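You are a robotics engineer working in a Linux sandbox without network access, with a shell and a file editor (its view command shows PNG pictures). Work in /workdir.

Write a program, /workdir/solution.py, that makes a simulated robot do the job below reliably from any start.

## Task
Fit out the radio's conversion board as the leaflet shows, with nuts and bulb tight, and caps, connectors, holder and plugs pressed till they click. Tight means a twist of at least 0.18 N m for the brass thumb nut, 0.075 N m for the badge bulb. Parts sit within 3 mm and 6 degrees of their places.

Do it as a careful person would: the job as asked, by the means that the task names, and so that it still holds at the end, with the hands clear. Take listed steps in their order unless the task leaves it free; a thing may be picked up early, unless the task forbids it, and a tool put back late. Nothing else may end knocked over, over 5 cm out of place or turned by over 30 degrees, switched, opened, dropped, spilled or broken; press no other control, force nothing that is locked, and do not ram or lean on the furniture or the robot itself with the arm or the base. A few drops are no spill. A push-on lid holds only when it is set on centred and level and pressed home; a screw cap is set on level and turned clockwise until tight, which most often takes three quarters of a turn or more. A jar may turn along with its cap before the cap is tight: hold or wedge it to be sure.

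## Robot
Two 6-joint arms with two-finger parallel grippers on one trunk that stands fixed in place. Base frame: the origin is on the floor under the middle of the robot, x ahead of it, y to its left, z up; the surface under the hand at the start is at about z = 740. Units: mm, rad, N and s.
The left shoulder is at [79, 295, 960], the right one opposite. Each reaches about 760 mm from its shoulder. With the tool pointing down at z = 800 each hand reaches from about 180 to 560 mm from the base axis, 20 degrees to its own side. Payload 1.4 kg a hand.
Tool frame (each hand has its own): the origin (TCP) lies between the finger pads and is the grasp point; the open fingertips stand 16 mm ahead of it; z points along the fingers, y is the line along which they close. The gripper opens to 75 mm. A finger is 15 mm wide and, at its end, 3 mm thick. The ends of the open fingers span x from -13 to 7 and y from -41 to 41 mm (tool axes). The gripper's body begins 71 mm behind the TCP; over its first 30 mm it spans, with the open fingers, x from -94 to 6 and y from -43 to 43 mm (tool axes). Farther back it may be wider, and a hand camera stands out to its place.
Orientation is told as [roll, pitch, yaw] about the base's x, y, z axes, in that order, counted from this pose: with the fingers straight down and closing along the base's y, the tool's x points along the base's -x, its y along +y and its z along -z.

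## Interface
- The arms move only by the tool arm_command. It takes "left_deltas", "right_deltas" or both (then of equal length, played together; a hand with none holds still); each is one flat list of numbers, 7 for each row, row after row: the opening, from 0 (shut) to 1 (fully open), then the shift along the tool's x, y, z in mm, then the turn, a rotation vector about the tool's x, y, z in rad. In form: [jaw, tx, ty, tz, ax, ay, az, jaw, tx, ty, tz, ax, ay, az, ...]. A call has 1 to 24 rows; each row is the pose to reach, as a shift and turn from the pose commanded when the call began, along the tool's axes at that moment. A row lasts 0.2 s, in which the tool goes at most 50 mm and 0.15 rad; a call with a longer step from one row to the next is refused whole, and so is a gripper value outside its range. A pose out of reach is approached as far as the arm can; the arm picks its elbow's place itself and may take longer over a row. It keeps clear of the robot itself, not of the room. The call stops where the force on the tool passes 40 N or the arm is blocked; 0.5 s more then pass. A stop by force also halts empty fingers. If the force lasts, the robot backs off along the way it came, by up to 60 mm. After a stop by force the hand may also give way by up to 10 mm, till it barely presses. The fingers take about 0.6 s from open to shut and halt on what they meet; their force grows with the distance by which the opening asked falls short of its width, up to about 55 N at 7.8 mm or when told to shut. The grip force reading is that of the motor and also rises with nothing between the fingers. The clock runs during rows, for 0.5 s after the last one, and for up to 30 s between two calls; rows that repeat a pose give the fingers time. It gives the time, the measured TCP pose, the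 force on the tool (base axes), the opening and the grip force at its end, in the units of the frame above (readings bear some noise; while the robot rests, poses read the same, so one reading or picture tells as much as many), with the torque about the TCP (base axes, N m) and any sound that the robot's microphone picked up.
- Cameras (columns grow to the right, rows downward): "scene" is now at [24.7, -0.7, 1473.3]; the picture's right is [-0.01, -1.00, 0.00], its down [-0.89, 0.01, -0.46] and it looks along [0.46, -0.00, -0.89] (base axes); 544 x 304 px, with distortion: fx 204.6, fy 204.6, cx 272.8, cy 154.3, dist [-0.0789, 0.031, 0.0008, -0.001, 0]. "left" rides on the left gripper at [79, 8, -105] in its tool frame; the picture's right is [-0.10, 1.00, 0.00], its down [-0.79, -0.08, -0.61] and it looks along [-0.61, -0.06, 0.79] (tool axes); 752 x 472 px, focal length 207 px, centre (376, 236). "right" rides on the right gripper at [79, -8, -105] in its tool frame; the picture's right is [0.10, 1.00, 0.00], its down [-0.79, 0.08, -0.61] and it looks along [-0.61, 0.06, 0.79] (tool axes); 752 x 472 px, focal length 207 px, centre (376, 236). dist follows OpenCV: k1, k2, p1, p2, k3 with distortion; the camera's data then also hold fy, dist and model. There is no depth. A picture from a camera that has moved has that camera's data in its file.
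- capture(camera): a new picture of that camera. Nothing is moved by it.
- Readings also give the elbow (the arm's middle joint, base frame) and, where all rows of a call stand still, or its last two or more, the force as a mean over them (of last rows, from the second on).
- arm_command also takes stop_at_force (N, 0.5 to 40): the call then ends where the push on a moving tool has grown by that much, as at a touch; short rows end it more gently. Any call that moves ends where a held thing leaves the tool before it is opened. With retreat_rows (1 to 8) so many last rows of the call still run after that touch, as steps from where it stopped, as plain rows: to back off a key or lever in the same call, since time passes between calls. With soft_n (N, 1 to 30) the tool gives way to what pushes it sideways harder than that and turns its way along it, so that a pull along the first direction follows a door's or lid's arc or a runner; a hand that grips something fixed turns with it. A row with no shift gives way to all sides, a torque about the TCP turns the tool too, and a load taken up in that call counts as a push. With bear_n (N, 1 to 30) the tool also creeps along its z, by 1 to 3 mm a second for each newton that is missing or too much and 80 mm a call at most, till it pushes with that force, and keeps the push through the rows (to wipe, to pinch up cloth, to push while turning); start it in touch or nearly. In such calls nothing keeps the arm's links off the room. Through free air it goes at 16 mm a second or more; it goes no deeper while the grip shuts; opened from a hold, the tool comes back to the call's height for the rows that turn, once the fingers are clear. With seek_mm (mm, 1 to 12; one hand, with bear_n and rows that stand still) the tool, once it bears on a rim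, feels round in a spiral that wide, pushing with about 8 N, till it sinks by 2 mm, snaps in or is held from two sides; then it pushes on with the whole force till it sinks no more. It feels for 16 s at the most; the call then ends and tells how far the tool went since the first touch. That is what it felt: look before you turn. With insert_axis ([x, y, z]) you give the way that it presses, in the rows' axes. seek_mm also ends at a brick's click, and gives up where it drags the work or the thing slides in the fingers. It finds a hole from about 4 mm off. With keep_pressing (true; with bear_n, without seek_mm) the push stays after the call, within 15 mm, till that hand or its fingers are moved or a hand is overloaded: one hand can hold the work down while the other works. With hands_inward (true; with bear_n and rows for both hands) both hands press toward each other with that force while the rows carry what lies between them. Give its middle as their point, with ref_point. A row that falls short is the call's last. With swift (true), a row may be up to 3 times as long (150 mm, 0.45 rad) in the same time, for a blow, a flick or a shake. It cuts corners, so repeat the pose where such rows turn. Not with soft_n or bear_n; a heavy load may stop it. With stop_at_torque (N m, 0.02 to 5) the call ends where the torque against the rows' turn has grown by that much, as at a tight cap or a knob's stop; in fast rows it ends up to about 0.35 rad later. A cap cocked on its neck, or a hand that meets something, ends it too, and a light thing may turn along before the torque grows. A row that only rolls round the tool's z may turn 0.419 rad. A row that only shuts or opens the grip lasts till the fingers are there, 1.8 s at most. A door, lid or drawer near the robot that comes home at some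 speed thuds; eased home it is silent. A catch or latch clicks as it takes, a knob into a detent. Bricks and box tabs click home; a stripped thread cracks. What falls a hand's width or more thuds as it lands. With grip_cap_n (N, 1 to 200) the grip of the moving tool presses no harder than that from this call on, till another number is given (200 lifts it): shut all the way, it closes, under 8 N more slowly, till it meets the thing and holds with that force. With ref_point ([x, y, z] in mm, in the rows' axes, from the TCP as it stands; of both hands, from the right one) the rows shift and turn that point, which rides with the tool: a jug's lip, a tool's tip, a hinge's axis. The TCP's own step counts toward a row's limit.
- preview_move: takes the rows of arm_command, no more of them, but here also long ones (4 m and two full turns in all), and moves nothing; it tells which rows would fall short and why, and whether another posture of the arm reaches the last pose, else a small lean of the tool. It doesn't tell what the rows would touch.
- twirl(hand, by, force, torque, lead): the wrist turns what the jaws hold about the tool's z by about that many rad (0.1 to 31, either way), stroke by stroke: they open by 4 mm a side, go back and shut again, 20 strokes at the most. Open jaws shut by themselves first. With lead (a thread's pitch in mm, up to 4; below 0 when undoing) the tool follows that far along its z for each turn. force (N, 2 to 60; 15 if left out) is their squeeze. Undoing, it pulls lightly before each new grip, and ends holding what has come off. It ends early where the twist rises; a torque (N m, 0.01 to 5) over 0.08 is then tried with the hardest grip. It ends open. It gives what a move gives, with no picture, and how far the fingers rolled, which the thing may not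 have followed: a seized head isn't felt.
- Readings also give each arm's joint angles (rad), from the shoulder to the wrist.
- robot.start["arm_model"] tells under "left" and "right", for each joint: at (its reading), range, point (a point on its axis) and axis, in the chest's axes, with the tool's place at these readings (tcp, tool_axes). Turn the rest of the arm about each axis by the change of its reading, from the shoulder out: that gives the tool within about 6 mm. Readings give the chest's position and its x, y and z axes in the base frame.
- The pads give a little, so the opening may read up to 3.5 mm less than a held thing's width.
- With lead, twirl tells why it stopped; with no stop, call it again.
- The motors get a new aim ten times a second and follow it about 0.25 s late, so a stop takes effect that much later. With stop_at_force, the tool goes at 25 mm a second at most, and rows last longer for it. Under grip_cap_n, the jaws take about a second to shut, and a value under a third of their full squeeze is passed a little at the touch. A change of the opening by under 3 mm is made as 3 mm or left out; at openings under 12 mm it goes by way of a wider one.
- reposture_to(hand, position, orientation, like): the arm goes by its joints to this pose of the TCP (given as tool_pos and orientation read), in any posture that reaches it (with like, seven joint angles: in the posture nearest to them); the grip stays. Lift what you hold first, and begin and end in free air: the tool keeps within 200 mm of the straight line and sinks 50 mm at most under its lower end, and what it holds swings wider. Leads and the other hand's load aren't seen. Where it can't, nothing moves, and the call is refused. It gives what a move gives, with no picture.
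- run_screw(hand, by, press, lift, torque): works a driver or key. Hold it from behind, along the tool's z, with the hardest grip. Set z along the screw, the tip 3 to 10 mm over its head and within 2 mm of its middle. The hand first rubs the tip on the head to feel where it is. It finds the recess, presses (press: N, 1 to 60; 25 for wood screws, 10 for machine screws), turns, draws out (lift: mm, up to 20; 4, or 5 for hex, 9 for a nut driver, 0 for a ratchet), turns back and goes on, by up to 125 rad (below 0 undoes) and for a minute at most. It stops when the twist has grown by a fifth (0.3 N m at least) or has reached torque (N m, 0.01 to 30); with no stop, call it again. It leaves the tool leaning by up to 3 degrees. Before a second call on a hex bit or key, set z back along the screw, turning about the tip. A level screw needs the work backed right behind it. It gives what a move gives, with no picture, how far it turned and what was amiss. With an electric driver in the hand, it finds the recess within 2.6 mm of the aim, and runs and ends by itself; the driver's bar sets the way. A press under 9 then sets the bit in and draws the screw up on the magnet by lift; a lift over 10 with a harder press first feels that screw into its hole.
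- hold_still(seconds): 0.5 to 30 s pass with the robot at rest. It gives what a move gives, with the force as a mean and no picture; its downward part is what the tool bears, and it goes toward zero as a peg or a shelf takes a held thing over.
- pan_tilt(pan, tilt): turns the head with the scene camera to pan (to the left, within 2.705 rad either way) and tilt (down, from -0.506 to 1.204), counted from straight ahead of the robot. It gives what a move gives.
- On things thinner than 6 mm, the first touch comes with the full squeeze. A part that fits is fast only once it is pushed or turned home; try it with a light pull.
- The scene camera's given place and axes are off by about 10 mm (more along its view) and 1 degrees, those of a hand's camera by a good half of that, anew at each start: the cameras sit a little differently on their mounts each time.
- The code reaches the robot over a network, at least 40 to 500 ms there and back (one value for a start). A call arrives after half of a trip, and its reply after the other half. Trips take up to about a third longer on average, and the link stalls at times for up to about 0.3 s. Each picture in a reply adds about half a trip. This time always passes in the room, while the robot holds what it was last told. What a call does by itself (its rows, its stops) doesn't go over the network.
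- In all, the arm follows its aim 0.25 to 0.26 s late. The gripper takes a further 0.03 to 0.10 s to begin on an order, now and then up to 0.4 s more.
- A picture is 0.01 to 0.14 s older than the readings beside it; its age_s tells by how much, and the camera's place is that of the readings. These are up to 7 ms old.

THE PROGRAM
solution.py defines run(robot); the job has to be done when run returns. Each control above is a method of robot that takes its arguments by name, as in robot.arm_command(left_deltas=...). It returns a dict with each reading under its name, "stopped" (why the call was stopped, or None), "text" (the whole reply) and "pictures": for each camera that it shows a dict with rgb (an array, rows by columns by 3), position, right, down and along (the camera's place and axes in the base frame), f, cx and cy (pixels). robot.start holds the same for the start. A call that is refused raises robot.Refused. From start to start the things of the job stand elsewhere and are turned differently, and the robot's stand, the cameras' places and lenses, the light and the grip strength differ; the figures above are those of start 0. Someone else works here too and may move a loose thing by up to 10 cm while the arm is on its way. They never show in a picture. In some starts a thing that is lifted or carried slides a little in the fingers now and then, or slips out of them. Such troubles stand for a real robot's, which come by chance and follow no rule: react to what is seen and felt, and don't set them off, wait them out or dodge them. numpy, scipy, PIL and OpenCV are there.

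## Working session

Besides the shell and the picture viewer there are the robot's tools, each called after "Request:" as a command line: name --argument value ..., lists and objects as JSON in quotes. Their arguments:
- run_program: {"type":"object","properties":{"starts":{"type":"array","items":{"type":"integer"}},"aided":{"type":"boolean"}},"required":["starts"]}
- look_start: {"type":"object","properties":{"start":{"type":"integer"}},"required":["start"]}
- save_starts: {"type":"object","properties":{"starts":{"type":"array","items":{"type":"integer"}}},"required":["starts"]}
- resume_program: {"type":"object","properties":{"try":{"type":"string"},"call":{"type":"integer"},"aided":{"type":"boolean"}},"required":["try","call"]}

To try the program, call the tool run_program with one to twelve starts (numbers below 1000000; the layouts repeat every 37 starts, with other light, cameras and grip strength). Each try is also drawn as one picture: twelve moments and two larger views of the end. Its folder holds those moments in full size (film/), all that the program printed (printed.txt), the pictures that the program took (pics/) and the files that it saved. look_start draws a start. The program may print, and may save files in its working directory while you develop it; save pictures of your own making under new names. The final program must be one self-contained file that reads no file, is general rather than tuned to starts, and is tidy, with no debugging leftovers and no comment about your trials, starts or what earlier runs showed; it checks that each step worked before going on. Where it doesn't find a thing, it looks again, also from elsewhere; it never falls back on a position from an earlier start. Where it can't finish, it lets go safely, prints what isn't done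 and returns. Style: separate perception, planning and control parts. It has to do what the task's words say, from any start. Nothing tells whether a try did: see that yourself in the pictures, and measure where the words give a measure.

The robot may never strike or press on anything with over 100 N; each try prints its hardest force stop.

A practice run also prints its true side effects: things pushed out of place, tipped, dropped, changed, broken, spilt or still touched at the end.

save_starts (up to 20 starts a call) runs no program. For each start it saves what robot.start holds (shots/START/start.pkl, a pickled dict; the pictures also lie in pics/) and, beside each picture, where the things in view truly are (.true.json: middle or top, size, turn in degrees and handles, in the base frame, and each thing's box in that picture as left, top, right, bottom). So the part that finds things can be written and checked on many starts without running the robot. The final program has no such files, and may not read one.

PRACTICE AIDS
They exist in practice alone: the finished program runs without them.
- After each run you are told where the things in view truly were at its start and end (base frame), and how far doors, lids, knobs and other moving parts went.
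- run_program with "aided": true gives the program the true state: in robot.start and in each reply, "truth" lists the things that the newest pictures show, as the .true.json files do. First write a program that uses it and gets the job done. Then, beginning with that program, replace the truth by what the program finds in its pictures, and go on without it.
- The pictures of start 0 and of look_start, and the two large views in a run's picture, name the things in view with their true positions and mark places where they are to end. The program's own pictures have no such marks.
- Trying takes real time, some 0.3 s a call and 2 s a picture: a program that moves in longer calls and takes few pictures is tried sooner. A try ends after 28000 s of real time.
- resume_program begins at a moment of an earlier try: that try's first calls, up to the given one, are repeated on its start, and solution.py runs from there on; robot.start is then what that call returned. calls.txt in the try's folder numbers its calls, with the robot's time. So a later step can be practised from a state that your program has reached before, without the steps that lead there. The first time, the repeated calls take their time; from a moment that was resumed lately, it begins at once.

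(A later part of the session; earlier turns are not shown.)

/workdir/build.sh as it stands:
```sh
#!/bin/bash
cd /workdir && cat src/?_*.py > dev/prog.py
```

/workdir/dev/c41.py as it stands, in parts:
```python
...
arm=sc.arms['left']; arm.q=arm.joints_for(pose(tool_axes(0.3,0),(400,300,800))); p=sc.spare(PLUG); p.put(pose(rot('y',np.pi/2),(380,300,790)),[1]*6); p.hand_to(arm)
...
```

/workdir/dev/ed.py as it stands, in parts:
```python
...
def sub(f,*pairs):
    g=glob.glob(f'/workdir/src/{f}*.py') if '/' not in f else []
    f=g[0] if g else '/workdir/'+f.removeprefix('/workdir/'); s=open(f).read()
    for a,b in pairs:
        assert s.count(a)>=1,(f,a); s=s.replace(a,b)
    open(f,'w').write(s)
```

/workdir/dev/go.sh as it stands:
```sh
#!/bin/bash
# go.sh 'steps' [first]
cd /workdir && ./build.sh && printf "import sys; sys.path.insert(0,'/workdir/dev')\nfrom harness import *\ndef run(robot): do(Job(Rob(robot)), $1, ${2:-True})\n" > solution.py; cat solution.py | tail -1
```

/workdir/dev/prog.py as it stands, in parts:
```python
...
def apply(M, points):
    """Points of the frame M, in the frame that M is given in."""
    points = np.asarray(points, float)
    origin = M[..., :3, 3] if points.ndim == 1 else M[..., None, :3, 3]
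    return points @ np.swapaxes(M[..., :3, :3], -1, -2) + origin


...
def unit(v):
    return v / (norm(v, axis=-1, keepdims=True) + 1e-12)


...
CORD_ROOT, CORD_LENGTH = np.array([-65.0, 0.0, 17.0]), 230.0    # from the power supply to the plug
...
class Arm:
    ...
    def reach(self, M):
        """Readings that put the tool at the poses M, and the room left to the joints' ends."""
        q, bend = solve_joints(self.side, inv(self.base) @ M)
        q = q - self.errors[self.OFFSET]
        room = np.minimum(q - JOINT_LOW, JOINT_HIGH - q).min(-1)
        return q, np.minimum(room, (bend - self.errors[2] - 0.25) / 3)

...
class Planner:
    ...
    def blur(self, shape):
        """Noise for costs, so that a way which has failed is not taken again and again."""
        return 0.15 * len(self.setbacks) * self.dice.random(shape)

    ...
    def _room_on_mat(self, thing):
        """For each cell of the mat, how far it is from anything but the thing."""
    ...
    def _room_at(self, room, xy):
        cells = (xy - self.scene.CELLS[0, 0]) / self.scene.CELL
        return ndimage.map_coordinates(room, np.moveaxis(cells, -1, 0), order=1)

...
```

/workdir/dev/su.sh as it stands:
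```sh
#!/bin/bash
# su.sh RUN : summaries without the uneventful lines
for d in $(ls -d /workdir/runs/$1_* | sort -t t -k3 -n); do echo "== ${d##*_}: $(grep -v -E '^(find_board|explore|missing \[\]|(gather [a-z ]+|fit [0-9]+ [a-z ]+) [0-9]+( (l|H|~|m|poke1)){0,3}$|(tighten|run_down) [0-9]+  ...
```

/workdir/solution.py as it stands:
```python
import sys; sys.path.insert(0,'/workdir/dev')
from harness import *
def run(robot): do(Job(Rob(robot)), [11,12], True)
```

```bash
cd /workdir; for r in 038 039 040 041 042 043; do grep -h -o "\[[0-9]*: [^]]*\]" runs/${r}_*/sum.txt 2>/dev/null; done | sed -E 's/\[[0-9]+: //; s/in row [0-9]+//' | sort | uniq -c | sort -rn | head -40; ls -d runs/04[0-3]* | wc -l; sed -n 225,300p src/b_models.py
```

```text
     32 the plug is not where it was]
     31 the board is not where it was]
     25 the cap is not where it was]
     25 no free path]
     16 the arm falls short]
     12 no plug is to be found]
     11 the clamp bar is not in its place]
     10 the power supply is not where it was]
     10 the amplifier cannot be turned the right way]
      9 no thumb nut is to be found]
      6 no bulb is to be found]
      5 the cap has rolled away]
      5 move stopped: stopped  (left hand): the held thing left the to]
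      4 the spacer is not where it was]
      4 the lamp holder is not in its place]
      4 no power supply is to be found]
      3 the thumb nut is not where it was]
      3 the lamp holder is not where it was]
      3 the fingers do not get down round the cap]
      3 the clamp bar is not where it was]
      3 no clamp bar is to be found]
      3 no cap is to be found]
      2 the thumb nut does not go in]
      2 the terminal block is not where it was]
      2 the cap is out of reach]
      2 the bulb is not in its place]
      2 the bulb does not go in]
      1 the spacer does not go in]
      1 the power supply is not in its place]
      1 the power supply is not held right]
      1 the power supply does not go in]
      1 the plug is not in its place]
      1 the plug has slipped]
      1 the plug cannot be taken as planned]
      1 the lever connector does not go in]
      1 the lamp holder does not go in]
      1 the cap cannot be set in as it is held]
      1 the bulb is not where it was]
      1 the bulb is not held right]
      1 the amplifier has rolled away]
25
    grips: tuple = ()
    squeeze: float = 40.0
    entry: float = 0.0          # how deep it goes into its place
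    approach: float = 12.0      # from how far over that it has to come straight down
    retreat: float = 16.0       # how far the open fingers draw back from it before they rise
    stop: float = 0.0           # how far over its seat it rests till it is pressed or screwed
    capture: float = 2.0        # from how far aside it still slides in
    clicks: bool = False
    thread: Thread = None
    self_righting: float = 0.0  # the lean from which it safely settles upright
    lean: float = 0.0           # how far it may lean about its x when it is taken or let go
    tilt_cost: float = 0.3      # how much a tool tilted by 45 degrees hampers fitting it
    cord_free: tuple = ()       # sizes of the areas round its middle in which the cord would be caught

    def __post_init__(self):
        self.corners = np.vstack([s.corners for s in self.solids])
        self.low, self.high = self.corners.min(0), self.corners.max(0)
        self.middle = (self.low + self.high) / 2
        self.radius = norm(self.corners - self.middle, axis=1).max()

    @property
    def hull(self):
        """Points that fill its bounding box."""
        ticks = [np.linspace(a, b, int((b - a) / 16) + 2) for a, b in zip(self.low, self.high)]
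        return np.stack(np.meshgrid(*ticks), -1).reshape(-1, 3)

    def resting(self, R, xy, floor=TABLE):
        """The pose with axes R and the middle over xy, touching the floor."""
        middle, lowest = R @ self.middle, (R[..., 2, :] @ self.corners.T).min(-1)
        return pose(R, (np.asarray(xy) @ np.eye(2, 3) - middle) * (1, 1, 0)
                    + np.multiply.outer(floor - lowest, UP))


BOARD_TOP, POST_TOP, STUD_TOP, PCB = 15.0, 41.0, 75.0, 1.6
AMP_AT, TRAY_AT, SEAT_AT = np.array([-62.65, -44.9]), np.array([-58.5, 52.5]), (86, 50.5)
CLIPS_AT, STUDS_AT = [(44, -52), (100, -52)], [TRAY_AT + (0, y) for y in (34, -34)]
AMP_HOLES = [(x, y) for y in (32, -32) for x in (-49, 49)]
SOCKETS_AT, JACK_AT = [(-18, -27), (18, -27)], (-42, 0)
CORD_ROOT, CORD_LENGTH = np.array([-65.0, 0.0, 17.0]), 230.0    # from the power supply to the plug

OPEN_FINGERS = Kind("open fingers", finger(1, FULL_GAP) + finger(-1, FULL_GAP))
BOARD = Kind("board", [
    block((0, 0), (260, 190), 3, BOARD_TOP, MDF),
    *[rod(AMP_AT + xy, 1.8, BOARD_TOP, POST_TOP, WHITE) for xy in AMP_HOLES],
    *[rod(xy, 2.7, BOARD_TOP, STUD_TOP, STEEL, sharp=False) for xy in STUDS_AT],
    *fence(TRAY_AT, (112.8, 44.7), 4.1, BOARD_TOP, 22, (165, 120, 72), 2, shade=0.5),
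    *[s for xy in CLIPS_AT for s in fence(xy, (30.9, 20.8), 3, BOARD_TOP, 20.2, (135, 128, 122), 1.2, shade=0.6)],
    rod(SEAT_AT, 18, BOARD_TOP, 27, WHITE), hole(SEAT_AT, 9.1, 27, (100, 85, 65))])
LEAFLET = Kind("leaflet", [
    Prism([(x, y, z) for x, z in outline for y in (-212, 212)], colour, sharp=sharp, shade=0.1)
    for outline, colour, sharp in ((((0, 0), (0, 4), (75, 124), (76, 122)), WHITE, True),
                                   (((75, 124), (76, 122), (170, 276), (171, 274)), WHITE, False),
                                   (((2, 0), (171, 272), (175, 0)), MDF, False))])
STAND = Kind("stand", [
    block((0, 0), (40, 100), 0, 17, WOOD),
    hole((0, 27), 9.75, 17, (120, 90, 55)), hole((0, -27), 7.5, 17, (120, 90, 55))], (WOOD,))
SPACER = Kind("spacer", [
    rod((0, 0), 6, 0, 14, WHITE), *[hole((0, 0), 2.3, z, (90, 85, 75)) for z in (0, 14)]],
    (WHITE, CREAM), count=4, rests=(UPRIGHT, ON_SIDE), turns=0, grips=(Grip("y", 12, (0, 0, 8), 9),),
    entry=26, self_righting=25 * DEG)
AMP = Kind("amplifier", [
    block((0, 0), (110, 76), 0, PCB, RED), *[hole(xy, 2.45, PCB, MAT) for xy in AMP_HOLES],
    block((0, 9), (38, 26), PCB, 23, (16, 14, 12)), block((46, 0), (15.4, 28.5), PCB, 2.1, BLUE),
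    rod(JACK_AT, 7, PCB, 13, BLACK), hole(JACK_AT, 3.5, 13, (8, 6, 6)),
    *[s for xy in SOCKETS_AT for s in fence(xy, (15.6, 10.6), 2.25, PCB, 8.8, GREEN, 1, shade=0.6)],
    *[rod((x, y), 4, PCB, 9.7, STEEL) for x in (-27, 27) for y in (-11, 24.3)]],
    (RED, BLACK, GREEN, BLUE), grips=(Grip("y", 26, (0, 9, 15), 6), Grip("x", 38, (0, 7, 17), 8)), squeeze=50, entry=12)
CAP = Kind("cap", [
    *lathe([(0, 5.9), (13.1, 5.9), (15, 4)], BLACK, shade=0.6), hole((0, 0), 2.7, 0, (22, 20, 18))],
    (BLACK,), count=4, rests=(ON_SIDE, UPRIGHT, UPSIDE_DOWN), turns=0, grips=(Grip("y", 12, (0, 0, 7.5), 9.5),),
    squeeze=55, entry=10.4, stop=1.5, clicks=True, self_righting=25 * DEG)
TERMINAL = Kind("terminal block", [
    block((0, 0), (15.2, 10.2), 0, 7, GREEN), block((0, 0), (17, 13), 7, 22, GREEN),
    *[block((x, y), (4, 0.1), 10, 15, (35, 50, 25)) for x in (-4, 4) for y in (-6.5, 6.5)],
    *[hole((x, 0), 2.5, 22, STEEL) for x in (-4, 4)]],
    (GREEN,), count=2, rests=(ON_BACK, UPRIGHT, ON_SIDE, UPSIDE_DOWN), turns=2,
```

```bash
cd /workdir/dev; cat ed.py; cat > c42.py <<'E'
import ed
ed.sub('f_p',
('''    def _free_spots(self, thing, axes):''','''    def _crowding_ahead(self, thing, points, ways):
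        """How little room the mat offers on the ways that lead from the points."""
        spots = points[..., :2] + np.multiply.outer((70, 110, 150), unit(ways[..., :2]))
        return np.exp(-self._room_at(self._room_on_mat(thing), spots) / 25).sum(0)

    def _free_spots(self, thing, axes):'''),
('''        cost = (cost.reshape(2, len(ends), len(grasps)) + crowding.reshape(-1, 1)
''','''        cost = (cost.reshape(2, len(ends), len(grasps)) + crowding.reshape(-1, 1)
                + self._crowding_ahead(thing, apply(ends, CORD_ROOT), -ends[..., :3, 0])
'''),
('''        """A pose of the hand that holds the plug in which the cord runs straight out of the supply."""''',
 '''        """A pose of the hand that holds the plug in which the cord runs straight out of the supply,
        which has room to slide after it."""'''),
('''root + (CORD_LENGTH + 20) * ways''','''root + CORD_LENGTH * ways'''),
('''        cost = (-3 * ways @ outward + 0.5 * (plugs[..., :3, 2] * ways).sum(-1)).ravel() + self.blur(len(tools))
        cost += 0.15 * norm(arm.reach(tools)[0] - arm.q, axis=1)
''','''        cost = self._crowding_ahead(plug, root, ways) - 3 * ways @ outward + 0.5 * (plugs[..., :3, 2] * ways).sum(-1)
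        cost = cost.ravel() + 0.15 * norm(arm.reach(tools)[0] - arm.q, axis=1) + self.blur(len(tools))
'''))
E
python c42.py; cat c41.py; cd ..; ./build.sh; cd dev; python c41.py
```

```text
import glob
def sub(f,*pairs):
    g=glob.glob(f'/workdir/src/{f}*.py') if '/' not in f else []
    f=g[0] if g else '/workdir/'+f.removeprefix('/workdir/'); s=open(f).read()
    for a,b in pairs:
        assert s.count(a)>=1,(f,a); s=s.replace(a,b)
    open(f,'w').write(s)
from harness import *
class R: start=None; n=0
job=pk.load('/workdir/runs/050_start33/ck93.pkl',R()); sc=job.scene; pl=job.planner; pl.setbacks=[]
t=sc.loose(SUPPLY)[0]
for f in (False,True):
    t0=time.time(); l=pl.by_its_edge(t,f); print(l.arm.name,l.end,desc(l.end@l.grasp),time.time()-t0)
arm=sc.arms['left']; arm.q=arm.joints_for(pose(tool_axes(0.3,0),(400,300,800))); p=sc.spare(PLUG); p.put(pose(rot('y',np.pi/2),(380,300,790)),[1]*6); p.hand_to(arm)
T=pl.taut(arm,p,gripper_balls(12)); print(T,sc.cord_root)
left [[  0.87  -0.    -0.49 612.24]
 [  0.49   0.     0.87 353.47]
 [  0.    -1.    -0.   761.15]
 [  0.     0.     0.     1.  ]] yaw 29 tilt 20 1.591449499130249
left [[  1.     0.01   0.01 559.9 ]
 [ -0.01   0.8    0.6  315.33]
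 [  0.    -0.6    0.8  751.77]
 [  0.     0.     0.     1.  ]] yaw -1 tilt 20 0.32883358001708984
[[  0.04  -1.     0.   480.38]
 [ -1.    -0.04   0.   173.15]
 [ -0.    -0.    -1.   830.15]
 [  0.     0.     0.     1.  ]] (array([325.27, 332.02, 761.11]), array([-0.01, -1.  , -0.  ]))
```

```bash
cd /workdir; cp -r src src_052; dev/go.sh 'range(20)' "'g'"; du -sh runs; df -h /workdir | tail -1
```

```text
def run(robot): do(Job(Rob(robot)), range(20), 'g')
21G	runs
/dev/vda        252G   23G   59G  29% /
```

Request:
run_program --starts '[259,261,263,264,265,266,267,268,269,270,271,292]'

```text
start 259: the program ran to its end; ended at 1595 s after 950 calls; force stops 0; side effects: none; picture: runs/052_start259/film.png
truly, at the start (base frame, mm): conversion board middle [476.0, 76.0, 778.0], turned -93.0 degrees; red amplifier module middle [549.0, -168.0, 751.0], turned 16.0 degrees; white spacer middle [516.0, -88.0, 747.0], turned 147.0 degrees; white spacer middle [610.0, 142.0, 747.0], turned 158.0 degrees; white spacer middle [439.0, -207.0, 747.0], turned -79.0 degrees; black power supply middle [542.0, 311.0, 756.0], turned 31.0 degrees; wooden clamp bar middle [300.0, 186.0, 746.0], turned -160.0 degrees; black post cap middle [442.0, -302.0, 746.0], turned -131.0 degrees; black post cap middle [299.0, -71.0, 746.0], turned 76.0 degrees; black post cap middle [486.0, -254.0, 746.0], turned -111.0 degrees; black post cap middle [341.0, -93.0, 746.0], turned -155.0 degrees; green terminal block middle [288.0, -139.0, 746.0], turned 174.0 degrees; green terminal block middle [610.0, -39.0, 746.0], turned -128.0 degrees; brass thumb nut middle [308.0, 108.0, 747.0], turned 12.0 degrees; brass thumb nut middle [414.0, 280.0, 747.0], turned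 -105.0 degrees; green lever connector middle [386.0, 399.0, 747.0], turned 0.0 degrees
truly, at the end (base frame, mm): conversion board middle [475.0, 76.0, 778.0], turned -94.0 degrees; red amplifier module middle [435.0, 140.0, 780.0], turned -94.0 degrees; white spacer middle [464.0, 90.0, 762.0], turned 23.0 degrees; white spacer middle [400.0, 94.0, 762.0], turned -40.0 degrees; black power supply middle [532.0, 134.0, 771.0], turned -94.0 degrees; wooden clamp bar middle [531.0, 130.0, 793.0], turned -94.0 degrees; black post cap middle [400.0, 94.0, 778.0], turned -64.0 degrees; black post cap middle [464.0, 90.0, 778.0], turned -33.0 degrees; black post cap middle [407.0, 192.0, 778.0], turned -51.0 degrees; black post cap middle [471.0, 187.0, 778.0], turned -154.0 degrees; green terminal block middle [407.0, 124.0, 782.0], turned 87.0 degrees; green terminal block middle [409.0, 160.0, 782.0], turned -94.0 degrees; brass thumb nut middle [565.0, 128.0, 806.0], turned -22.0 degrees; brass thumb nut middle [497.0, 132.0, 806.0], turned 160.0 degrees; green lever connector middle [420.0, 35.0, 762.0], turned -94.0 degrees; green lever connector middle [416.0, -20.0, 762.0], turned 86.0 degrees

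start 261: the program ran to its end; ended at 1971 s after 1095 calls; force stops 0; side effects: none; picture: runs/052_start261/film.png
truly, at the start (base frame, mm): conversion board middle [507.0, 99.0, 778.0], turned -91.0 degrees; red amplifier module middle [617.0, -139.0, 751.0], turned -87.0 degrees; white spacer middle [421.0, -234.0, 747.0], turned 134.0 degrees; white spacer middle [439.0, -360.0, 747.0], turned 123.0 degrees; white spacer middle [499.0, -309.0, 747.0], turned -22.0 degrees; black power supply middle [653.0, 339.0, 756.0], turned -91.0 degrees; wooden clamp bar middle [430.0, 295.0, 746.0], turned 81.0 degrees; black post cap middle [477.0, -145.0, 746.0], turned -44.0 degrees; black post cap middle [445.0, -65.0, 746.0], turned -15.0 degrees; black post cap middle [674.0, -278.0, 746.0], turned -24.0 degrees; black post cap middle [512.0, -78.0, 746.0], turned -13.0 degrees; green terminal block middle [484.0, -253.0, 746.0], turned 80.0 degrees; green terminal block middle [332.0, -247.0, 746.0], turned 106.0 degrees; brass thumb nut middle [644.0, 120.0, 747.0], turned 120.0 degrees; brass thumb nut middle [357.0, 186.0, 747.0], turned -179.0 degrees; green lever connector middle [338.0, 341.0, 747.0], turned -123.0 degrees
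truly, at the end (base frame, mm): conversion board middle [507.0, 100.0, 778.0], turned -91.0 degrees; red amplifier module middle [463.0, 163.0, 780.0], turned -91.0 degrees; white spacer middle [495.0, 114.0, 762.0], turned 149.0 degrees; white spacer middle [432.0, 114.0, 762.0], turned 47.0 degrees; black power supply middle [560.0, 161.0, 771.0], turned -92.0 degrees; wooden clamp bar middle [559.0, 158.0, 793.0], turned 89.0 degrees; black post cap middle [497.0, 211.0, 778.0], turned 86.0 degrees; black post cap middle [431.0, 114.0, 778.0], turned -48.0 degrees; black post cap middle [495.0, 113.0, 778.0], turned -108.0 degrees; green terminal block middle [437.0, 181.0, 782.0], turned -92.0 degrees; green terminal block middle [436.0, 145.0, 782.0], turned -90.0 degrees; brass thumb nut middle [594.0, 157.0, 806.0], turned -62.0 degrees; brass thumb nut middle [526.0, 158.0, 806.0], turned 115.0 degrees; green lever connector middle [453.0, 1.0, 762.0], turned -91.0 degrees; green lever connector middle [454.0, 57.0, 762.0], turned 88.0 degrees; badge lamp holder middle [555.0, 13.0, 779.0], turned 100.0 degrees

start 263: the program ran to its end; ended at 2066 s after 1125 calls; force stops 0; side effects: none; picture: runs/052_start263/film.png
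truly, at the start (base frame, mm): conversion board middle [562.0, 125.0, 778.0], turned -92.0 degrees; red amplifier module middle [716.0, -184.0, 751.0], turned 92.0 degrees; white spacer middle [583.0, -147.0, 747.0], turned 96.0 degrees; white spacer middle [429.0, 172.0, 747.0], turned -111.0 degrees; white spacer middle [480.0, -222.0, 747.0], turned -7.0 degrees; white spacer middle [485.0, -59.0, 747.0], turned 171.0 degrees; black power supply middle [678.0, 337.0, 756.0], turned -108.0 degrees; wooden clamp bar middle [453.0, 396.0, 746.0], turned -133.0 degrees; black post cap middle [417.0, -36.0, 746.0], turned -80.0 degrees; black post cap middle [445.0, -220.0, 746.0], turned 41.0 degrees; black post cap middle [436.0, -167.0, 746.0], turned 68.0 degrees; black post cap middle [407.0, -95.0, 746.0], turned -7.0 degrees; green terminal block middle [523.0, -261.0, 746.0], turned -23.0 degrees; green terminal block middle [378.0, 105.0, 746.0], turned 101.0 degrees; brass thumb nut middle [706.0, 182.0, 747.0], turned -130.0 degrees; brass thumb nut middle [409.0, 220.0, 747.0], turned -114.0 degrees
truly, at the end (base frame, mm): conversion board middle [562.0, 126.0, 778.0], turned -92.0 degrees; red amplifier module middle [520.0, 189.0, 780.0], turned -92.0 degrees; black power supply middle [615.0, 186.0, 771.0], turned -93.0 degrees; wooden clamp bar middle [615.0, 182.0, 793.0], turned -91.0 degrees; black post cap middle [550.0, 139.0, 778.0], turned 178.0 degrees; green terminal block middle [492.0, 172.0, 782.0], turned 88.0 degrees; green terminal block middle [493.0, 208.0, 782.0], turned -92.0 degrees; brass thumb nut middle [581.0, 183.0, 806.0], turned -142.0 degrees; brass thumb nut middle [649.0, 181.0, 806.0], turned -67.0 degrees;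 green lever connector middle [507.0, 28.0, 762.0], turned -91.0 degrees; green lever connector middle [508.0, 83.0, 762.0], turned 89.0 degrees; badge lamp holder middle [607.0, 40.0, 783.0], turned -167.0 degrees; badge bulb middle [498.0, -163.0, 750.0], turned 108.0 degrees; supply plug middle [521.0, 231.0, 793.0], turned -164.0 degrees; brown test plug middle [408.0, -544.0, 746.0], turned 0.0 degrees; brown test lead middle [425.0, -458.0, 743.0]
FAILED 18 the lamp holder is not in its place

start 264: the program ran to its end; ended at 2496 s after 1565 calls; force stops 0; side effects: none; picture: runs/052_start264/film.png
truly, at the start (base frame, mm): conversion board middle [475.0, -20.0, 778.0], turned -90.0 degrees; red amplifier module middle [423.0, -431.0, 751.0], turned 86.0 degrees; white spacer middle [500.0, -227.0, 747.0], turned 137.0 degrees; white spacer middle [603.0, -141.0, 747.0], turned 140.0 degrees; white spacer middle [353.0, -358.0, 747.0], turned 109.0 degrees; white spacer middle [325.0, -230.0, 747.0], turned -125.0 degrees; black power supply middle [638.0, 276.0, 756.0], turned 79.0 degrees; wooden clamp bar middle [547.0, 179.0, 746.0], turned -78.0 degrees; black post cap middle [394.0, -248.0, 746.0], turned -152.0 degrees; black post cap middle [456.0, -216.0, 746.0], turned 95.0 degrees; black post cap middle [638.0, -321.0, 746.0], turned -89.0 degrees; black post cap middle [399.0, -213.0, 746.0], turned 160.0 degrees; green terminal block middle [306.0, -392.0, 746.0], turned -88.0 degrees; green terminal block middle [505.0, -175.0, 746.0], turned 1.0 degrees; brass thumb nut middle [511.0, 233.0, 747.0], turned -166.0 degrees; brass thumb nut middle [272.0, 68.0, 747.0], turned 112.0 degrees
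truly, at the end (base frame, mm): conversion board middle [476.0, -20.0, 778.0], turned -91.0 degrees; red amplifier module middle [432.0, 43.0, 780.0], turned -90.0 degrees; black power supply middle [528.0, 42.0, 771.0], turned -91.0 degrees; wooden clamp bar middle [529.0, 38.0, 793.0], turned -90.0 degrees; green terminal block middle [405.0, 25.0, 782.0], turned 88.0 degrees; green terminal block middle [405.0, 61.0, 782.0], turned 90.0 degrees; brass thumb nut middle [495.0, 38.0, 806.0], turned -171.0 degrees; brass thumb nut middle [563.0, 38.0, 806.0], turned -94.0 degrees; green lever connector middle [423.0, -119.0, 762.0], turned 90.0 degrees; green lever connector middle [424.0, -63.0, 762.0], turned 89.0 degrees; badge lamp holder middle [525.0, -106.0, 779.0], turned 86.0 degrees; badge bulb middle [525.0, -106.0, 810.0], turned 7.0 degrees; supply plug middle [432.0, 85.0, 793.0], turned -31.0 degrees; brown test lead middle [325.0, -608.0, 743.0]; green test lead middle [394.0, -608.0, 743.0]; brown test plug middle [308.0, -694.0, 746.0], turned 0.0 degrees

start 265: the program ran to its end; ended at 1741 s after 1054 calls; force stops 0; side effects: none; picture: runs/052_start265/film.png
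truly, at the start (base frame, mm): conversion board middle [537.0, 132.0, 778.0], turned -88.0 degrees; red amplifier module middle [542.0, -78.0, 751.0], turned -80.0 degrees; white spacer middle [451.0, -119.0, 747.0], turned -101.0 degrees; white spacer middle [468.0, -233.0, 747.0], turned 46.0 degrees; white spacer middle [417.0, -193.0, 747.0], turned -123.0 degrees; white spacer middle [412.0, -28.0, 747.0], turned 25.0 degrees; black power supply middle [563.0, 368.0, 756.0], turned -69.0 degrees; wooden clamp bar middle [468.0, 522.0, 746.0], turned 158.0 degrees; black post cap middle [684.0, -263.0, 746.0], turned -93.0 degrees; black post cap middle [430.0, -251.0, 746.0], turned -42.0 degrees; black post cap middle [350.0, -82.0, 746.0], turned -127.0 degrees; green terminal block middle [340.0, 161.0, 746.0], turned 18.0 degrees; green terminal block middle [697.0, -169.0, 746.0], turned 25.0 degrees; brass thumb nut middle [330.0, 221.0, 747.0], turned 74.0 degrees; brass thumb nut middle [418.0, 371.0, 747.0], turned 95.0 degrees; green lever connector middle [347.0, 288.0, 747.0], turned 172.0 degrees
truly, at the end (base frame, mm): conversion board middle [538.0, 132.0, 778.0], turned -88.0 degrees; red amplifier module middle [491.0, 193.0, 780.0], turned -88.0 degrees; white spacer middle [525.0, 145.0, 762.0], turned -69.0 degrees; white spacer middle [461.0, 143.0, 762.0], turned 94.0 degrees; black power supply middle [588.0, 195.0, 771.0], turned -89.0 degrees; wooden clamp bar middle [589.0, 192.0, 793.0], turned 91.0 degrees; black post cap middle [525.0, 145.0, 778.0], turned -133.0 degrees; black post cap middle [461.0, 143.0, 778.0], turned -43.0 degrees; black post cap middle [522.0, 243.0, 778.0], turned 110.0 degrees; green terminal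 block middle [464.0, 210.0, 782.0], turned -88.0 degrees; green terminal block middle [465.0, 174.0, 782.0], turned 93.0 degrees; brass thumb nut middle [622.0, 193.0, 806.0], turned 63.0 degrees; brass thumb nut middle [554.0, 191.0, 806.0], turned -26.0 degrees; green lever connector middle [489.0, 31.0, 762.0], turned 91.0 degrees; green lever connector middle [487.0, 87.0, 762.0], turned -89.0 degrees; badge lamp holder middle [590.0, 48.0, 779.0], turned 34.0 degrees

start 266: the program ran to its end; ended at 1757 s after 1151 calls; force stops 0; side effects: none; picture: runs/052_start266/film.png
truly, at the start (base frame, mm): conversion board middle [507.0, 44.0, 778.0], turned -89.0 degrees; red amplifier module middle [757.0, -205.0, 751.0], turned 132.0 degrees; white spacer middle [537.0, -233.0, 747.0], turned 15.0 degrees; white spacer middle [486.0, -123.0, 747.0], turned -123.0 degrees; white spacer middle [406.0, -128.0, 747.0], turned 178.0 degrees; white spacer middle [652.0, 78.0, 747.0], turned -171.0 degrees; black power supply middle [648.0, 291.0, 756.0], turned -82.0 degrees; wooden clamp bar middle [340.0, 400.0, 746.0], turned 41.0 degrees; black post cap middle [575.0, -145.0, 746.0], turned -61.0 degrees; black post cap middle [350.0, -149.0, 746.0], turned -69.0 degrees; black post cap middle [505.0, -313.0, 746.0], turned 12.0 degrees; black post cap middle [380.0, -336.0, 746.0], turned -62.0 degrees; green terminal block middle [359.0, -191.0, 746.0], turned -27.0 degrees; green terminal block middle [362.0, -107.0, 746.0], turned 84.0 degrees; brass thumb nut middle [468.0, 208.0, 747.0], turned -78.0 degrees; brass thumb nut middle [359.0, 149.0, 747.0], turned 145.0 degrees
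truly, at the end (base frame, mm): conversion board middle [506.0, 46.0, 778.0], turned -88.0 degrees; red amplifier module middle [460.0, 106.0, 780.0], turned -87.0 degrees; black power supply middle [556.0, 110.0, 771.0], turned -88.0 degrees; wooden clamp bar middle [557.0, 105.0, 793.0], turned 93.0 degrees; green terminal block middle [432.0, 123.0, 782.0], turned -87.0 degrees; brass thumb nut middle [522.0, 104.0, 806.0], turned -110.0 degrees; brass thumb nut middle [590.0, 107.0, 806.0], turned 163.0 degrees; green lever connector middle [458.0, -56.0, 762.0], turned -88.0 degrees; green lever connector middle [456.0, 0.0, 762.0], turned 93.0 degrees; badge lamp holder middle [560.0, -38.0, 779.0], turned 112.0 degrees; badge bulb middle [560.0, -38.0, 810.0], turned -88.0 degrees; brown test lead middle [375.0, -508.0, 743.0]; brown test plug middle [358.0, -594.0, 746.0], turned 0.0 degrees; brown test plug middle [392.0, -594.0, 746.0], turned 0.0 degrees; green test lead middle [444.0, -508.0, 743.0]; green test plug middle [427.0, -594.0, 746.0], turned 0.0 degrees

start 267: the program ran to its end; ended at 2221 s after 1190 calls; force stops 0; side effects: none; picture: runs/052_start267/film.png
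truly, at the start (base frame, mm): conversion board middle [544.0, 40.0, 778.0], turned -94.0 degrees; red amplifier module middle [599.0, -186.0, 751.0], turned -83.0 degrees; white spacer middle [468.0, -241.0, 747.0], turned 61.0 degrees; white spacer middle [624.0, -309.0, 747.0], turned -32.0 degrees; white spacer middle [414.0, -243.0, 747.0], turned 46.0 degrees; white spacer middle [511.0, -128.0, 747.0], turned 131.0 degrees; black power supply middle [704.0, 335.0, 756.0], turned -97.0 degrees; wooden clamp bar middle [372.0, 88.0, 746.0], turned 178.0 degrees; black post cap middle [362.0, -225.0, 746.0], turned 81.0 degrees; black post cap middle [342.0, -127.0, 746.0], turned -21.0 degrees; black post cap middle [438.0, -194.0, 746.0], turned -9.0 degrees; black post cap middle [323.0, -182.0, 746.0], turned -164.0 degrees; green terminal block middle [371.0, -184.0, 746.0], turned -65.0 degrees; green terminal block middle [685.0, -242.0, 746.0], turned 105.0 degrees; brass thumb nut middle [625.0, 212.0, 747.0], turned -143.0 degrees; brass thumb nut middle [448.0, 328.0, 747.0], turned -156.0 degrees
truly, at the end (base frame, mm): conversion board middle [544.0, 40.0, 778.0], turned -95.0 degrees; red amplifier module middle [506.0, 105.0, 780.0], turned -94.0 degrees; white spacer middle [470.0, 59.0, 762.0], turned -112.0 degrees; white spacer middle [477.0, 157.0, 762.0], turned 127.0 degrees; white spacer middle [541.0, 152.0, 762.0], turned -160.0 degrees; black power supply middle [602.0, 98.0, 771.0], turned -95.0 degrees; wooden clamp bar middle [600.0, 94.0, 793.0], turned -95.0 degrees; black post cap middle [470.0, 59.0, 778.0], turned 23.0 degrees; black post cap middle [533.0, 54.0, 778.0], turned 23.0 degrees; black post cap middle [541.0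, 151.0, 778.0], turned -46.0 degrees; black post cap middle [478.0, 157.0, 778.0], turned 36.0 degrees; green terminal block middle [480.0, 125.0, 782.0], turned 85.0 degrees; green terminal block middle [477.0, 89.0, 782.0], turned 87.0 degrees; brass thumb nut middle [635.0, 91.0, 806.0], turned -174.0 degrees; brass thumb nut middle [567.0, 96.0, 806.0], turned 51.0 degrees; green lever connector middle [489.0, 0.0, 762.0], turned -94.0 degrees

start 268: the program ran to its end; ended at 2013 s after 1124 calls; force stops 0; side effects: none; picture: runs/052_start268/film.png
truly, at the start (base frame, mm): conversion board middle [525.0, 30.0, 778.0], turned -90.0 degrees; red amplifier module middle [516.0, -354.0, 751.0], turned -76.0 degrees; white spacer middle [659.0, 128.0, 747.0], turned -172.0 degrees; white spacer middle [483.0, -140.0, 747.0], turned -116.0 degrees; white spacer middle [389.0, -194.0, 747.0], turned -94.0 degrees; black power supply middle [621.0, 285.0, 756.0], turned -84.0 degrees; wooden clamp bar middle [476.0, 440.0, 746.0], turned -158.0 degrees; black post cap middle [545.0, -207.0, 746.0], turned 149.0 degrees; black post cap middle [394.0, -253.0, 746.0], turned -147.0 degrees; black post cap middle [384.0, -125.0, 746.0], turned 168.0 degrees; green terminal block middle [442.0, -146.0, 746.0], turned -59.0 degrees; green terminal block middle [557.0, -152.0, 746.0], turned 24.0 degrees; brass thumb nut middle [463.0, 248.0, 747.0], turned 4.0 degrees; brass thumb nut middle [554.0, 209.0, 747.0], turned -97.0 degrees; green lever connector middle [381.0, 282.0, 747.0], turned -30.0 degrees; green lever connector middle [550.0, 274.0, 747.0], turned 136.0 degrees
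truly, at the end (base frame, mm): conversion board middle [526.0, 31.0, 778.0], turned -90.0 degrees; red amplifier module middle [482.0, 93.0, 780.0], turned -90.0 degrees; white spacer middle [514.0, 45.0, 762.0], turned -100.0 degrees; white spacer middle [450.0, 44.0, 762.0], turned 149.0 degrees; white spacer middle [450.0, 143.0, 762.0], turned -46.0 degrees; black power supply middle [578.0, 94.0, 771.0], turned -90.0 degrees; wooden clamp bar middle [577.0, 89.0, 793.0], turned -90.0 degrees; black post cap middle [514.0, 44.0, 778.0], turned -137.0 degrees; black post cap middle [450.0, 44.0, 778.0], turned 84.0 degrees; black post cap middle [450.0, 142.0, 778.0], turned -102.0 degrees; black post cap middle [514.0, 142.0, 778.0], turned 107.0 degrees; green terminal block middle [455.0, 75.0, 782.0], turned 90.0 degrees; green terminal block middle [455.0, 111.0, 782.0], turned -90.0 degrees; brass thumb nut middle [544.0, 89.0, 806.0], turned -85.0 degrees; brass thumb nut middle [612.0, 89.0, 806.0], turned 143.0 degrees; green lever connector middle [474.0, -13.0, 762.0], turned -89.0 degrees

start 269: the program ran to its end; ended at 1851 s after 1071 calls; force stops 0; side effects: none; picture: runs/052_start269/film.png
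truly, at the start (base frame, mm): conversion board middle [525.0, 30.0, 778.0], turned -90.0 degrees; red amplifier module middle [659.0, -346.0, 751.0], turned -38.0 degrees; white spacer middle [473.0, -180.0, 747.0], turned -102.0 degrees; white spacer middle [546.0, -324.0, 747.0], turned 105.0 degrees; white spacer middle [582.0, -159.0, 747.0], turned -164.0 degrees; white spacer middle [493.0, -324.0, 747.0], turned -180.0 degrees; black power supply middle [587.0, 293.0, 756.0], turned 24.0 degrees; wooden clamp bar middle [359.0, 163.0, 746.0], turned -178.0 degrees; black post cap middle [509.0, -280.0, 746.0], turned -29.0 degrees; black post cap middle [405.0, 71.0, 746.0], turned -61.0 degrees; black post cap middle [487.0, -377.0, 746.0], turned -110.0 degrees; black post cap middle [663.0, -145.0, 746.0], turned 127.0 degrees; green terminal block middle [365.0, 39.0, 746.0], turned -10.0 degrees; green terminal block middle [399.0, -236.0, 746.0], turned -147.0 degrees; brass thumb nut middle [658.0, -84.0, 747.0], turned 108.0 degrees; brass thumb nut middle [324.0, 48.0, 747.0], turned 72.0 degrees
truly, at the end (base frame, mm): conversion board middle [527.0, 30.0, 778.0], turned -90.0 degrees; red amplifier module middle [483.0, 92.0, 780.0], turned -90.0 degrees; white spacer middle [451.0, 44.0, 762.0], turned -148.0 degrees; black power supply middle [578.0, 92.0, 771.0], turned -90.0 degrees; wooden clamp bar middle [579.0, 87.0, 793.0], turned -90.0 degrees; black post cap middle [515.0, 141.0, 778.0], turned 107.0 degrees; black post cap middle [451.0, 43.0, 778.0], turned -94.0 degrees; black post cap middle [515.0, 43.0, 778.0], turned 2.0 degrees; green terminal block middle [457.0, 111.0, 782.0], turned 90.0 degrees; green terminal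 block middle [456.0, 75.0, 782.0], turned 89.0 degrees; brass thumb nut middle [613.0, 87.0, 806.0], turned -176.0 degrees; brass thumb nut middle [545.0, 88.0, 806.0], turned -135.0 degrees; green lever connector middle [474.0, -14.0, 762.0], turned -90.0 degrees; green lever connector middle [474.0, -70.0, 762.0], turned -90.0 degrees; badge lamp holder middle [576.0, -56.0, 779.0], turned 113.0 degrees; badge bulb middle [576.0, -56.0, 810.0], turned 116.0 degrees

start 270: the program ran to its end; ended at 1965 s after 1060 calls; force stops 0; side effects: none; picture: runs/052_start270/film.png
truly, at the start (base frame, mm): conversion board middle [522.0, 127.0, 778.0], turned -91.0 degrees; red amplifier module middle [608.0, -196.0, 751.0], turned -34.0 degrees; white spacer middle [500.0, -33.0, 747.0], turned -67.0 degrees; white spacer middle [444.0, -200.0, 747.0], turned -8.0 degrees; white spacer middle [663.0, -7.0, 747.0], turned 44.0 degrees; white spacer middle [601.0, -87.0, 747.0], turned -30.0 degrees; black power supply middle [650.0, 382.0, 756.0], turned -86.0 degrees; wooden clamp bar middle [497.0, 359.0, 746.0], turned -59.0 degrees; black post cap middle [346.0, -165.0, 746.0], turned -101.0 degrees; black post cap middle [434.0, -30.0, 746.0], turned -44.0 degrees; black post cap middle [475.0, -74.0, 746.0], turned -13.0 degrees; green terminal block middle [368.0, -122.0, 746.0], turned 77.0 degrees; green terminal block middle [374.0, 202.0, 746.0], turned -71.0 degrees; brass thumb nut middle [373.0, 155.0, 747.0], turned 131.0 degrees; brass thumb nut middle [417.0, 376.0, 747.0], turned 110.0 degrees; green lever connector middle [363.0, 399.0, 747.0], turned -143.0 degrees
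truly, at the end (base frame, mm): conversion board middle [523.0, 127.0, 778.0], turned -92.0 degrees; red amplifier module middle [481.0, 190.0, 780.0], turned -92.0 degrees; white spacer middle [448.0, 142.0, 762.0], turned 35.0 degrees; white spacer middle [511.0, 141.0, 762.0], turned 86.0 degrees; black power supply middle [576.0, 187.0, 771.0], turned -92.0 degrees; wooden clamp bar middle [578.0, 183.0, 793.0], turned -92.0 degrees; black post cap middle [447.0, 142.0, 778.0], turned -115.0 degrees; black post cap middle [514.0, 238.0, 778.0], turned 102.0 degrees; black post cap middle [450.0, 240.0, 778.0], turned -126.0 degrees; black post cap middle [511.0, 140.0, 778.0], turned -71.0 degrees; green terminal block middle [453.0, 173.0, 782.0], turned -91.0 degrees; green terminal block middle [454.0, 209.0, 782.0], turned -92.0 degrees; brass thumb nut middle [611.0, 183.0, 806.0], turned 161.0 degrees; brass thumb nut middle [543.0, 185.0, 806.0], turned 7.0 degrees; green lever connector middle [468.0, 29.0, 762.0], turned -91.0 degrees; green lever connector middle [470.0, 85.0, 762.0], turned 88.0 degrees

start 271: the program ran to its end; ended at 1781 s after 1000 calls; force stops 0; side effects: none; picture: runs/052_start271/film.png
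truly, at the start (base frame, mm): conversion board middle [375.0, -20.0, 778.0], turned -90.0 degrees; red amplifier module middle [437.0, -291.0, 751.0], turned 112.0 degrees; white spacer middle [223.0, -235.0, 747.0], turned -135.0 degrees; white spacer middle [516.0, -217.0, 747.0], turned -143.0 degrees; white spacer middle [592.0, -268.0, 747.0], turned 110.0 degrees; black power supply middle [396.0, 237.0, 756.0], turned -96.0 degrees; wooden clamp bar middle [288.0, 253.0, 746.0], turned 178.0 degrees; black post cap middle [316.0, -214.0, 746.0], turned 88.0 degrees; black post cap middle [507.0, 47.0, 746.0], turned 1.0 degrees; black post cap middle [257.0, -448.0, 746.0], turned -108.0 degrees; black post cap middle [291.0, -317.0, 746.0], turned -56.0 degrees; green terminal block middle [510.0, -93.0, 746.0], turned -160.0 degrees; green terminal block middle [203.0, 21.0, 746.0], turned 117.0 degrees; brass thumb nut middle [192.0, 71.0, 747.0], turned 176.0 degrees; brass thumb nut middle [217.0, 340.0, 747.0], turned 91.0 degrees; green lever connector middle [524.0, 246.0, 747.0], turned -130.0 degrees
truly, at the end (base frame, mm): conversion board middle [375.0, -19.0, 778.0], turned -90.0 degrees; red amplifier module middle [332.0, 44.0, 780.0], turned -90.0 degrees; white spacer middle [363.0, 92.0, 762.0], turned -112.0 degrees; black power supply middle [427.0, 43.0, 771.0], turned -91.0 degrees; wooden clamp bar middle [428.0, 39.0, 793.0], turned -90.0 degrees; black post cap middle [364.0, 92.0, 778.0], turned -14.0 degrees; green terminal block middle [305.0, 62.0, 782.0], turned 90.0 degrees; green terminal block middle [304.0, 26.0, 782.0], turned -91.0 degrees; brass thumb nut middle [394.0, 39.0, 806.0], turned -17.0 degrees; brass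 thumb nut middle [462.0, 39.0, 806.0], turned -148.0 degrees; green lever connector middle [323.0, -119.0, 762.0], turned 90.0 degrees; green lever connector middle [323.0, -63.0, 762.0], turned 90.0 degrees; badge lamp holder middle [425.0, -105.0, 779.0], turned 49.0 degrees; badge bulb middle [425.0, -105.0, 810.0], turned -117.0 degrees; green test lead middle [294.0, -608.0, 743.0]; brown test lead middle [225.0, -608.0, 743.0]

start 292: the program ran to its end; ended at 1748 s after 1019 calls; force stops 0; side effects: none; picture: runs/052_start292/film.png
truly, at the start (base frame, mm): conversion board middle [479.0, 34.0, 778.0], turned -90.0 degrees; red amplifier module middle [621.0, -279.0, 751.0], turned 180.0 degrees; white spacer middle [274.0, -42.0, 747.0], turned -49.0 degrees; white spacer middle [328.0, -220.0, 747.0], turned -7.0 degrees; white spacer middle [468.0, -349.0, 747.0], turned -30.0 degrees; white spacer middle [613.0, -110.0, 747.0], turned -12.0 degrees; black power supply middle [330.0, 390.0, 761.0], turned 90.0 degrees; wooden clamp bar middle [482.0, 269.0, 746.0], turned 2.0 degrees; black post cap middle [315.0, 140.0, 746.0], turned 100.0 degrees; black post cap middle [619.0, -185.0, 746.0], turned -83.0 degrees; black post cap middle [414.0, -152.0, 746.0], turned -108.0 degrees; black post cap middle [386.0, -192.0, 746.0], turned -69.0 degrees; green terminal block middle [401.0, 205.0, 746.0], turned -32.0 degrees; green terminal block middle [489.0, -408.0, 746.0], turned 63.0 degrees; brass thumb nut middle [316.0, 57.0, 747.0], turned -129.0 degrees; brass thumb nut middle [527.0, 325.0, 747.0], turned -93.0 degrees
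truly, at the end (base frame, mm): conversion board middle [477.0, 33.0, 778.0], turned -91.0 degrees; red amplifier module middle [435.0, 95.0, 780.0], turned -91.0 degrees; black power supply middle [520.0, 370.0, 761.0], turned -11.0 degrees; wooden clamp bar middle [456.0, 434.0, 746.0], turned -89.0 degrees; green terminal block middle [408.0, 114.0, 782.0], turned 89.0 degrees; green terminal block middle [407.0, 78.0, 782.0], turned -91.0 degrees; brass thumb nut middle [316.0, 57.0, 747.0], turned -129.0 degrees; brass thumb nut middle [309.0, 129.0, 747.0], turned 177.0 degrees; green lever connector middle [423.0, -66.0, 762.0], turned -91.0 degrees; green lever connector middle [424.0, -10.0, 762.0], turned 89.0 degrees; badge lamp holder middle [525.0, -54.0, 779.0], turned 167.0 degrees; badge bulb middle [525.0, -54.0, 810.0], turned 129.0 degrees; supply plug middle [459.0, 220.0, 746.0], turned 175.0 degrees; brown test lead middle [325.0, -558.0, 743.0]; green test lead middle [394.0, -558.0, 743.0]; brown test plug middle [308.0, -644.0, 746.0], turned 0.0 degrees
FAILED 11 the power supply does not lie as it seemed
```

```bash
cd /workdir; dev/su.sh 052 420
```

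```text
== start259: missing ['stand'];complete 30 r r;0 spacer 51 r r;6 cap 214 r l;clear_lane thumb nut 445 H l;11 power supply 461 ^;clear_cord 11 power supply 488 s;cpu 89 calls 950 left [];
== start261: 10 terminal block 421 l [445: is not where it was] s [460: is not where it was] s;clear_lane clamp bar 495 H l;11 power supply 510 H [523: : the held thing left the to] s H l ^;clear_cord 11 power supply 576 s;cpu 104 calls 1095 left [];
== start263: missing ['amplifier'];complete 29 r s;11 power supply 502 H ~ l ^;clear_cord 11 power supply 553 s;18 lamp holder 991 l ~ [1042: is not in its place] [1051: is not in its place] [1063: is not in its place] [1075: is not in its place] [1086: is not in its place] [1100: is not in its place] [1110: is not in its place] [1122: is not in its place];FAILED 18;cpu 104 calls 1125 left [18, 19];
== start264: missing ['stand'];complete 31 r r;0 spacer 55 r;clear_lane clamp bar 461 H l;clear_lane thumb nut 476 H l;clear_lane lever connector 491 H l H l;11 power supply 522 CORD H l H l ~ ^ m m m m m m [615: does not go in] l ~ ^ m ~ m ~ m m ~ m m [674: does not go in] l l ^ m m m m m m [753: does not go in] l ^ m ~ m ~ m m m m [816: does not go in] l m m m m m m [889: does not go in] l CORD H l CORD H l;clear_cord 11 power supply 955 H [970: is not held right] H ~ l;18 lamp holder 1398 H [1410: : the held thing left the t] [1419: is not in its place] [1424: is not where it was] [1433: is not in its place] [1437: is not where it was] s;cpu 144 calls 1565 left [];
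== start265: missing ['thumb nut'];complete 29 s;0 spacer 69 r r;10 terminal block 407 l [435: the fingers do not get down round the terminal block] l;clear_cord 11 power supply 504 s;cpu 91 calls 1054 left [];
== start266: 4 amplifier 172 D [188: has rolled away] s H l;clear_lane lever connector 549 H l H l;11 power supply 580 H l ^;clear_cord 11 power supply 621;run_down 13 thumb nut 671 [673: the board is not where it was] 4.25;cpu 110 calls 1151 left [];
== start267: 10 terminal block 381 l l [424: is not where it was];clear_lane lever connector 451 H l;clear_lane bulb 467 H l;11 power supply 483 H l ^;clear_cord 11 power supply 530 s;18 lamp holder 918 l ~ m m m m m m [1045: does not go in] l;cpu 102 calls 1190 left [];
== start268: gather cap 49 H [52: is not where it was];clear_lane thumb nut 507 H l;clear_lane lever connector 524 H l;11 power supply 539 H l ^;clear_cord 11 power supply 579 s;15 plug 892 [896: is not where it was] s;cpu 105 calls 1124 left [];
== start269: missing ['thumb nut'];complete 31 r s;10 terminal block 428 [433: is not where it was] ~ l;clear_lane lamp holder 480 H l;11 power supply 495 ^;clear_cord 11 power supply 519 s;cpu 101 calls 1071 left [];
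== start270: gather cap 29 D H l;4 amplifier 182 [192: : the held thing left the t] s l;clear_lane clamp bar 512 H l;11 power supply 527 H l ^;clear_cord 11 power supply 569 s;cpu 96 calls 1060 left [];
== start271: missing ['amplifier', 'cap'];complete 29 r s;clear_lane lever connector 499 H l;clear_cord 11 power supply 535;cpu 104 calls 1000 left [];
== start292: missing ['plug'];complete 31 r r r r s;8 cap 316 [326: is not held right] l l;clear_lane clamp bar 503 H l;clear_lane thumb nut 518 H l;clear_lane lever connector 533 H l;clear_lane lamp holder 548 H l;11 power supply 564 l s [586: is not where it was] l s H l [628: does not lie as it seemed] l s H l [678: does not lie as it seemed] l s H l [729: does not lie as it seemed] l s H l [779: does not lie as it seemed] [783: does not lie as it seemed] [788: does not lie as it seemed] [793: does not lie as it seemed];FAILED 11;cpu 134 calls 1019 left [11, 12, 13, 14, 15];
```

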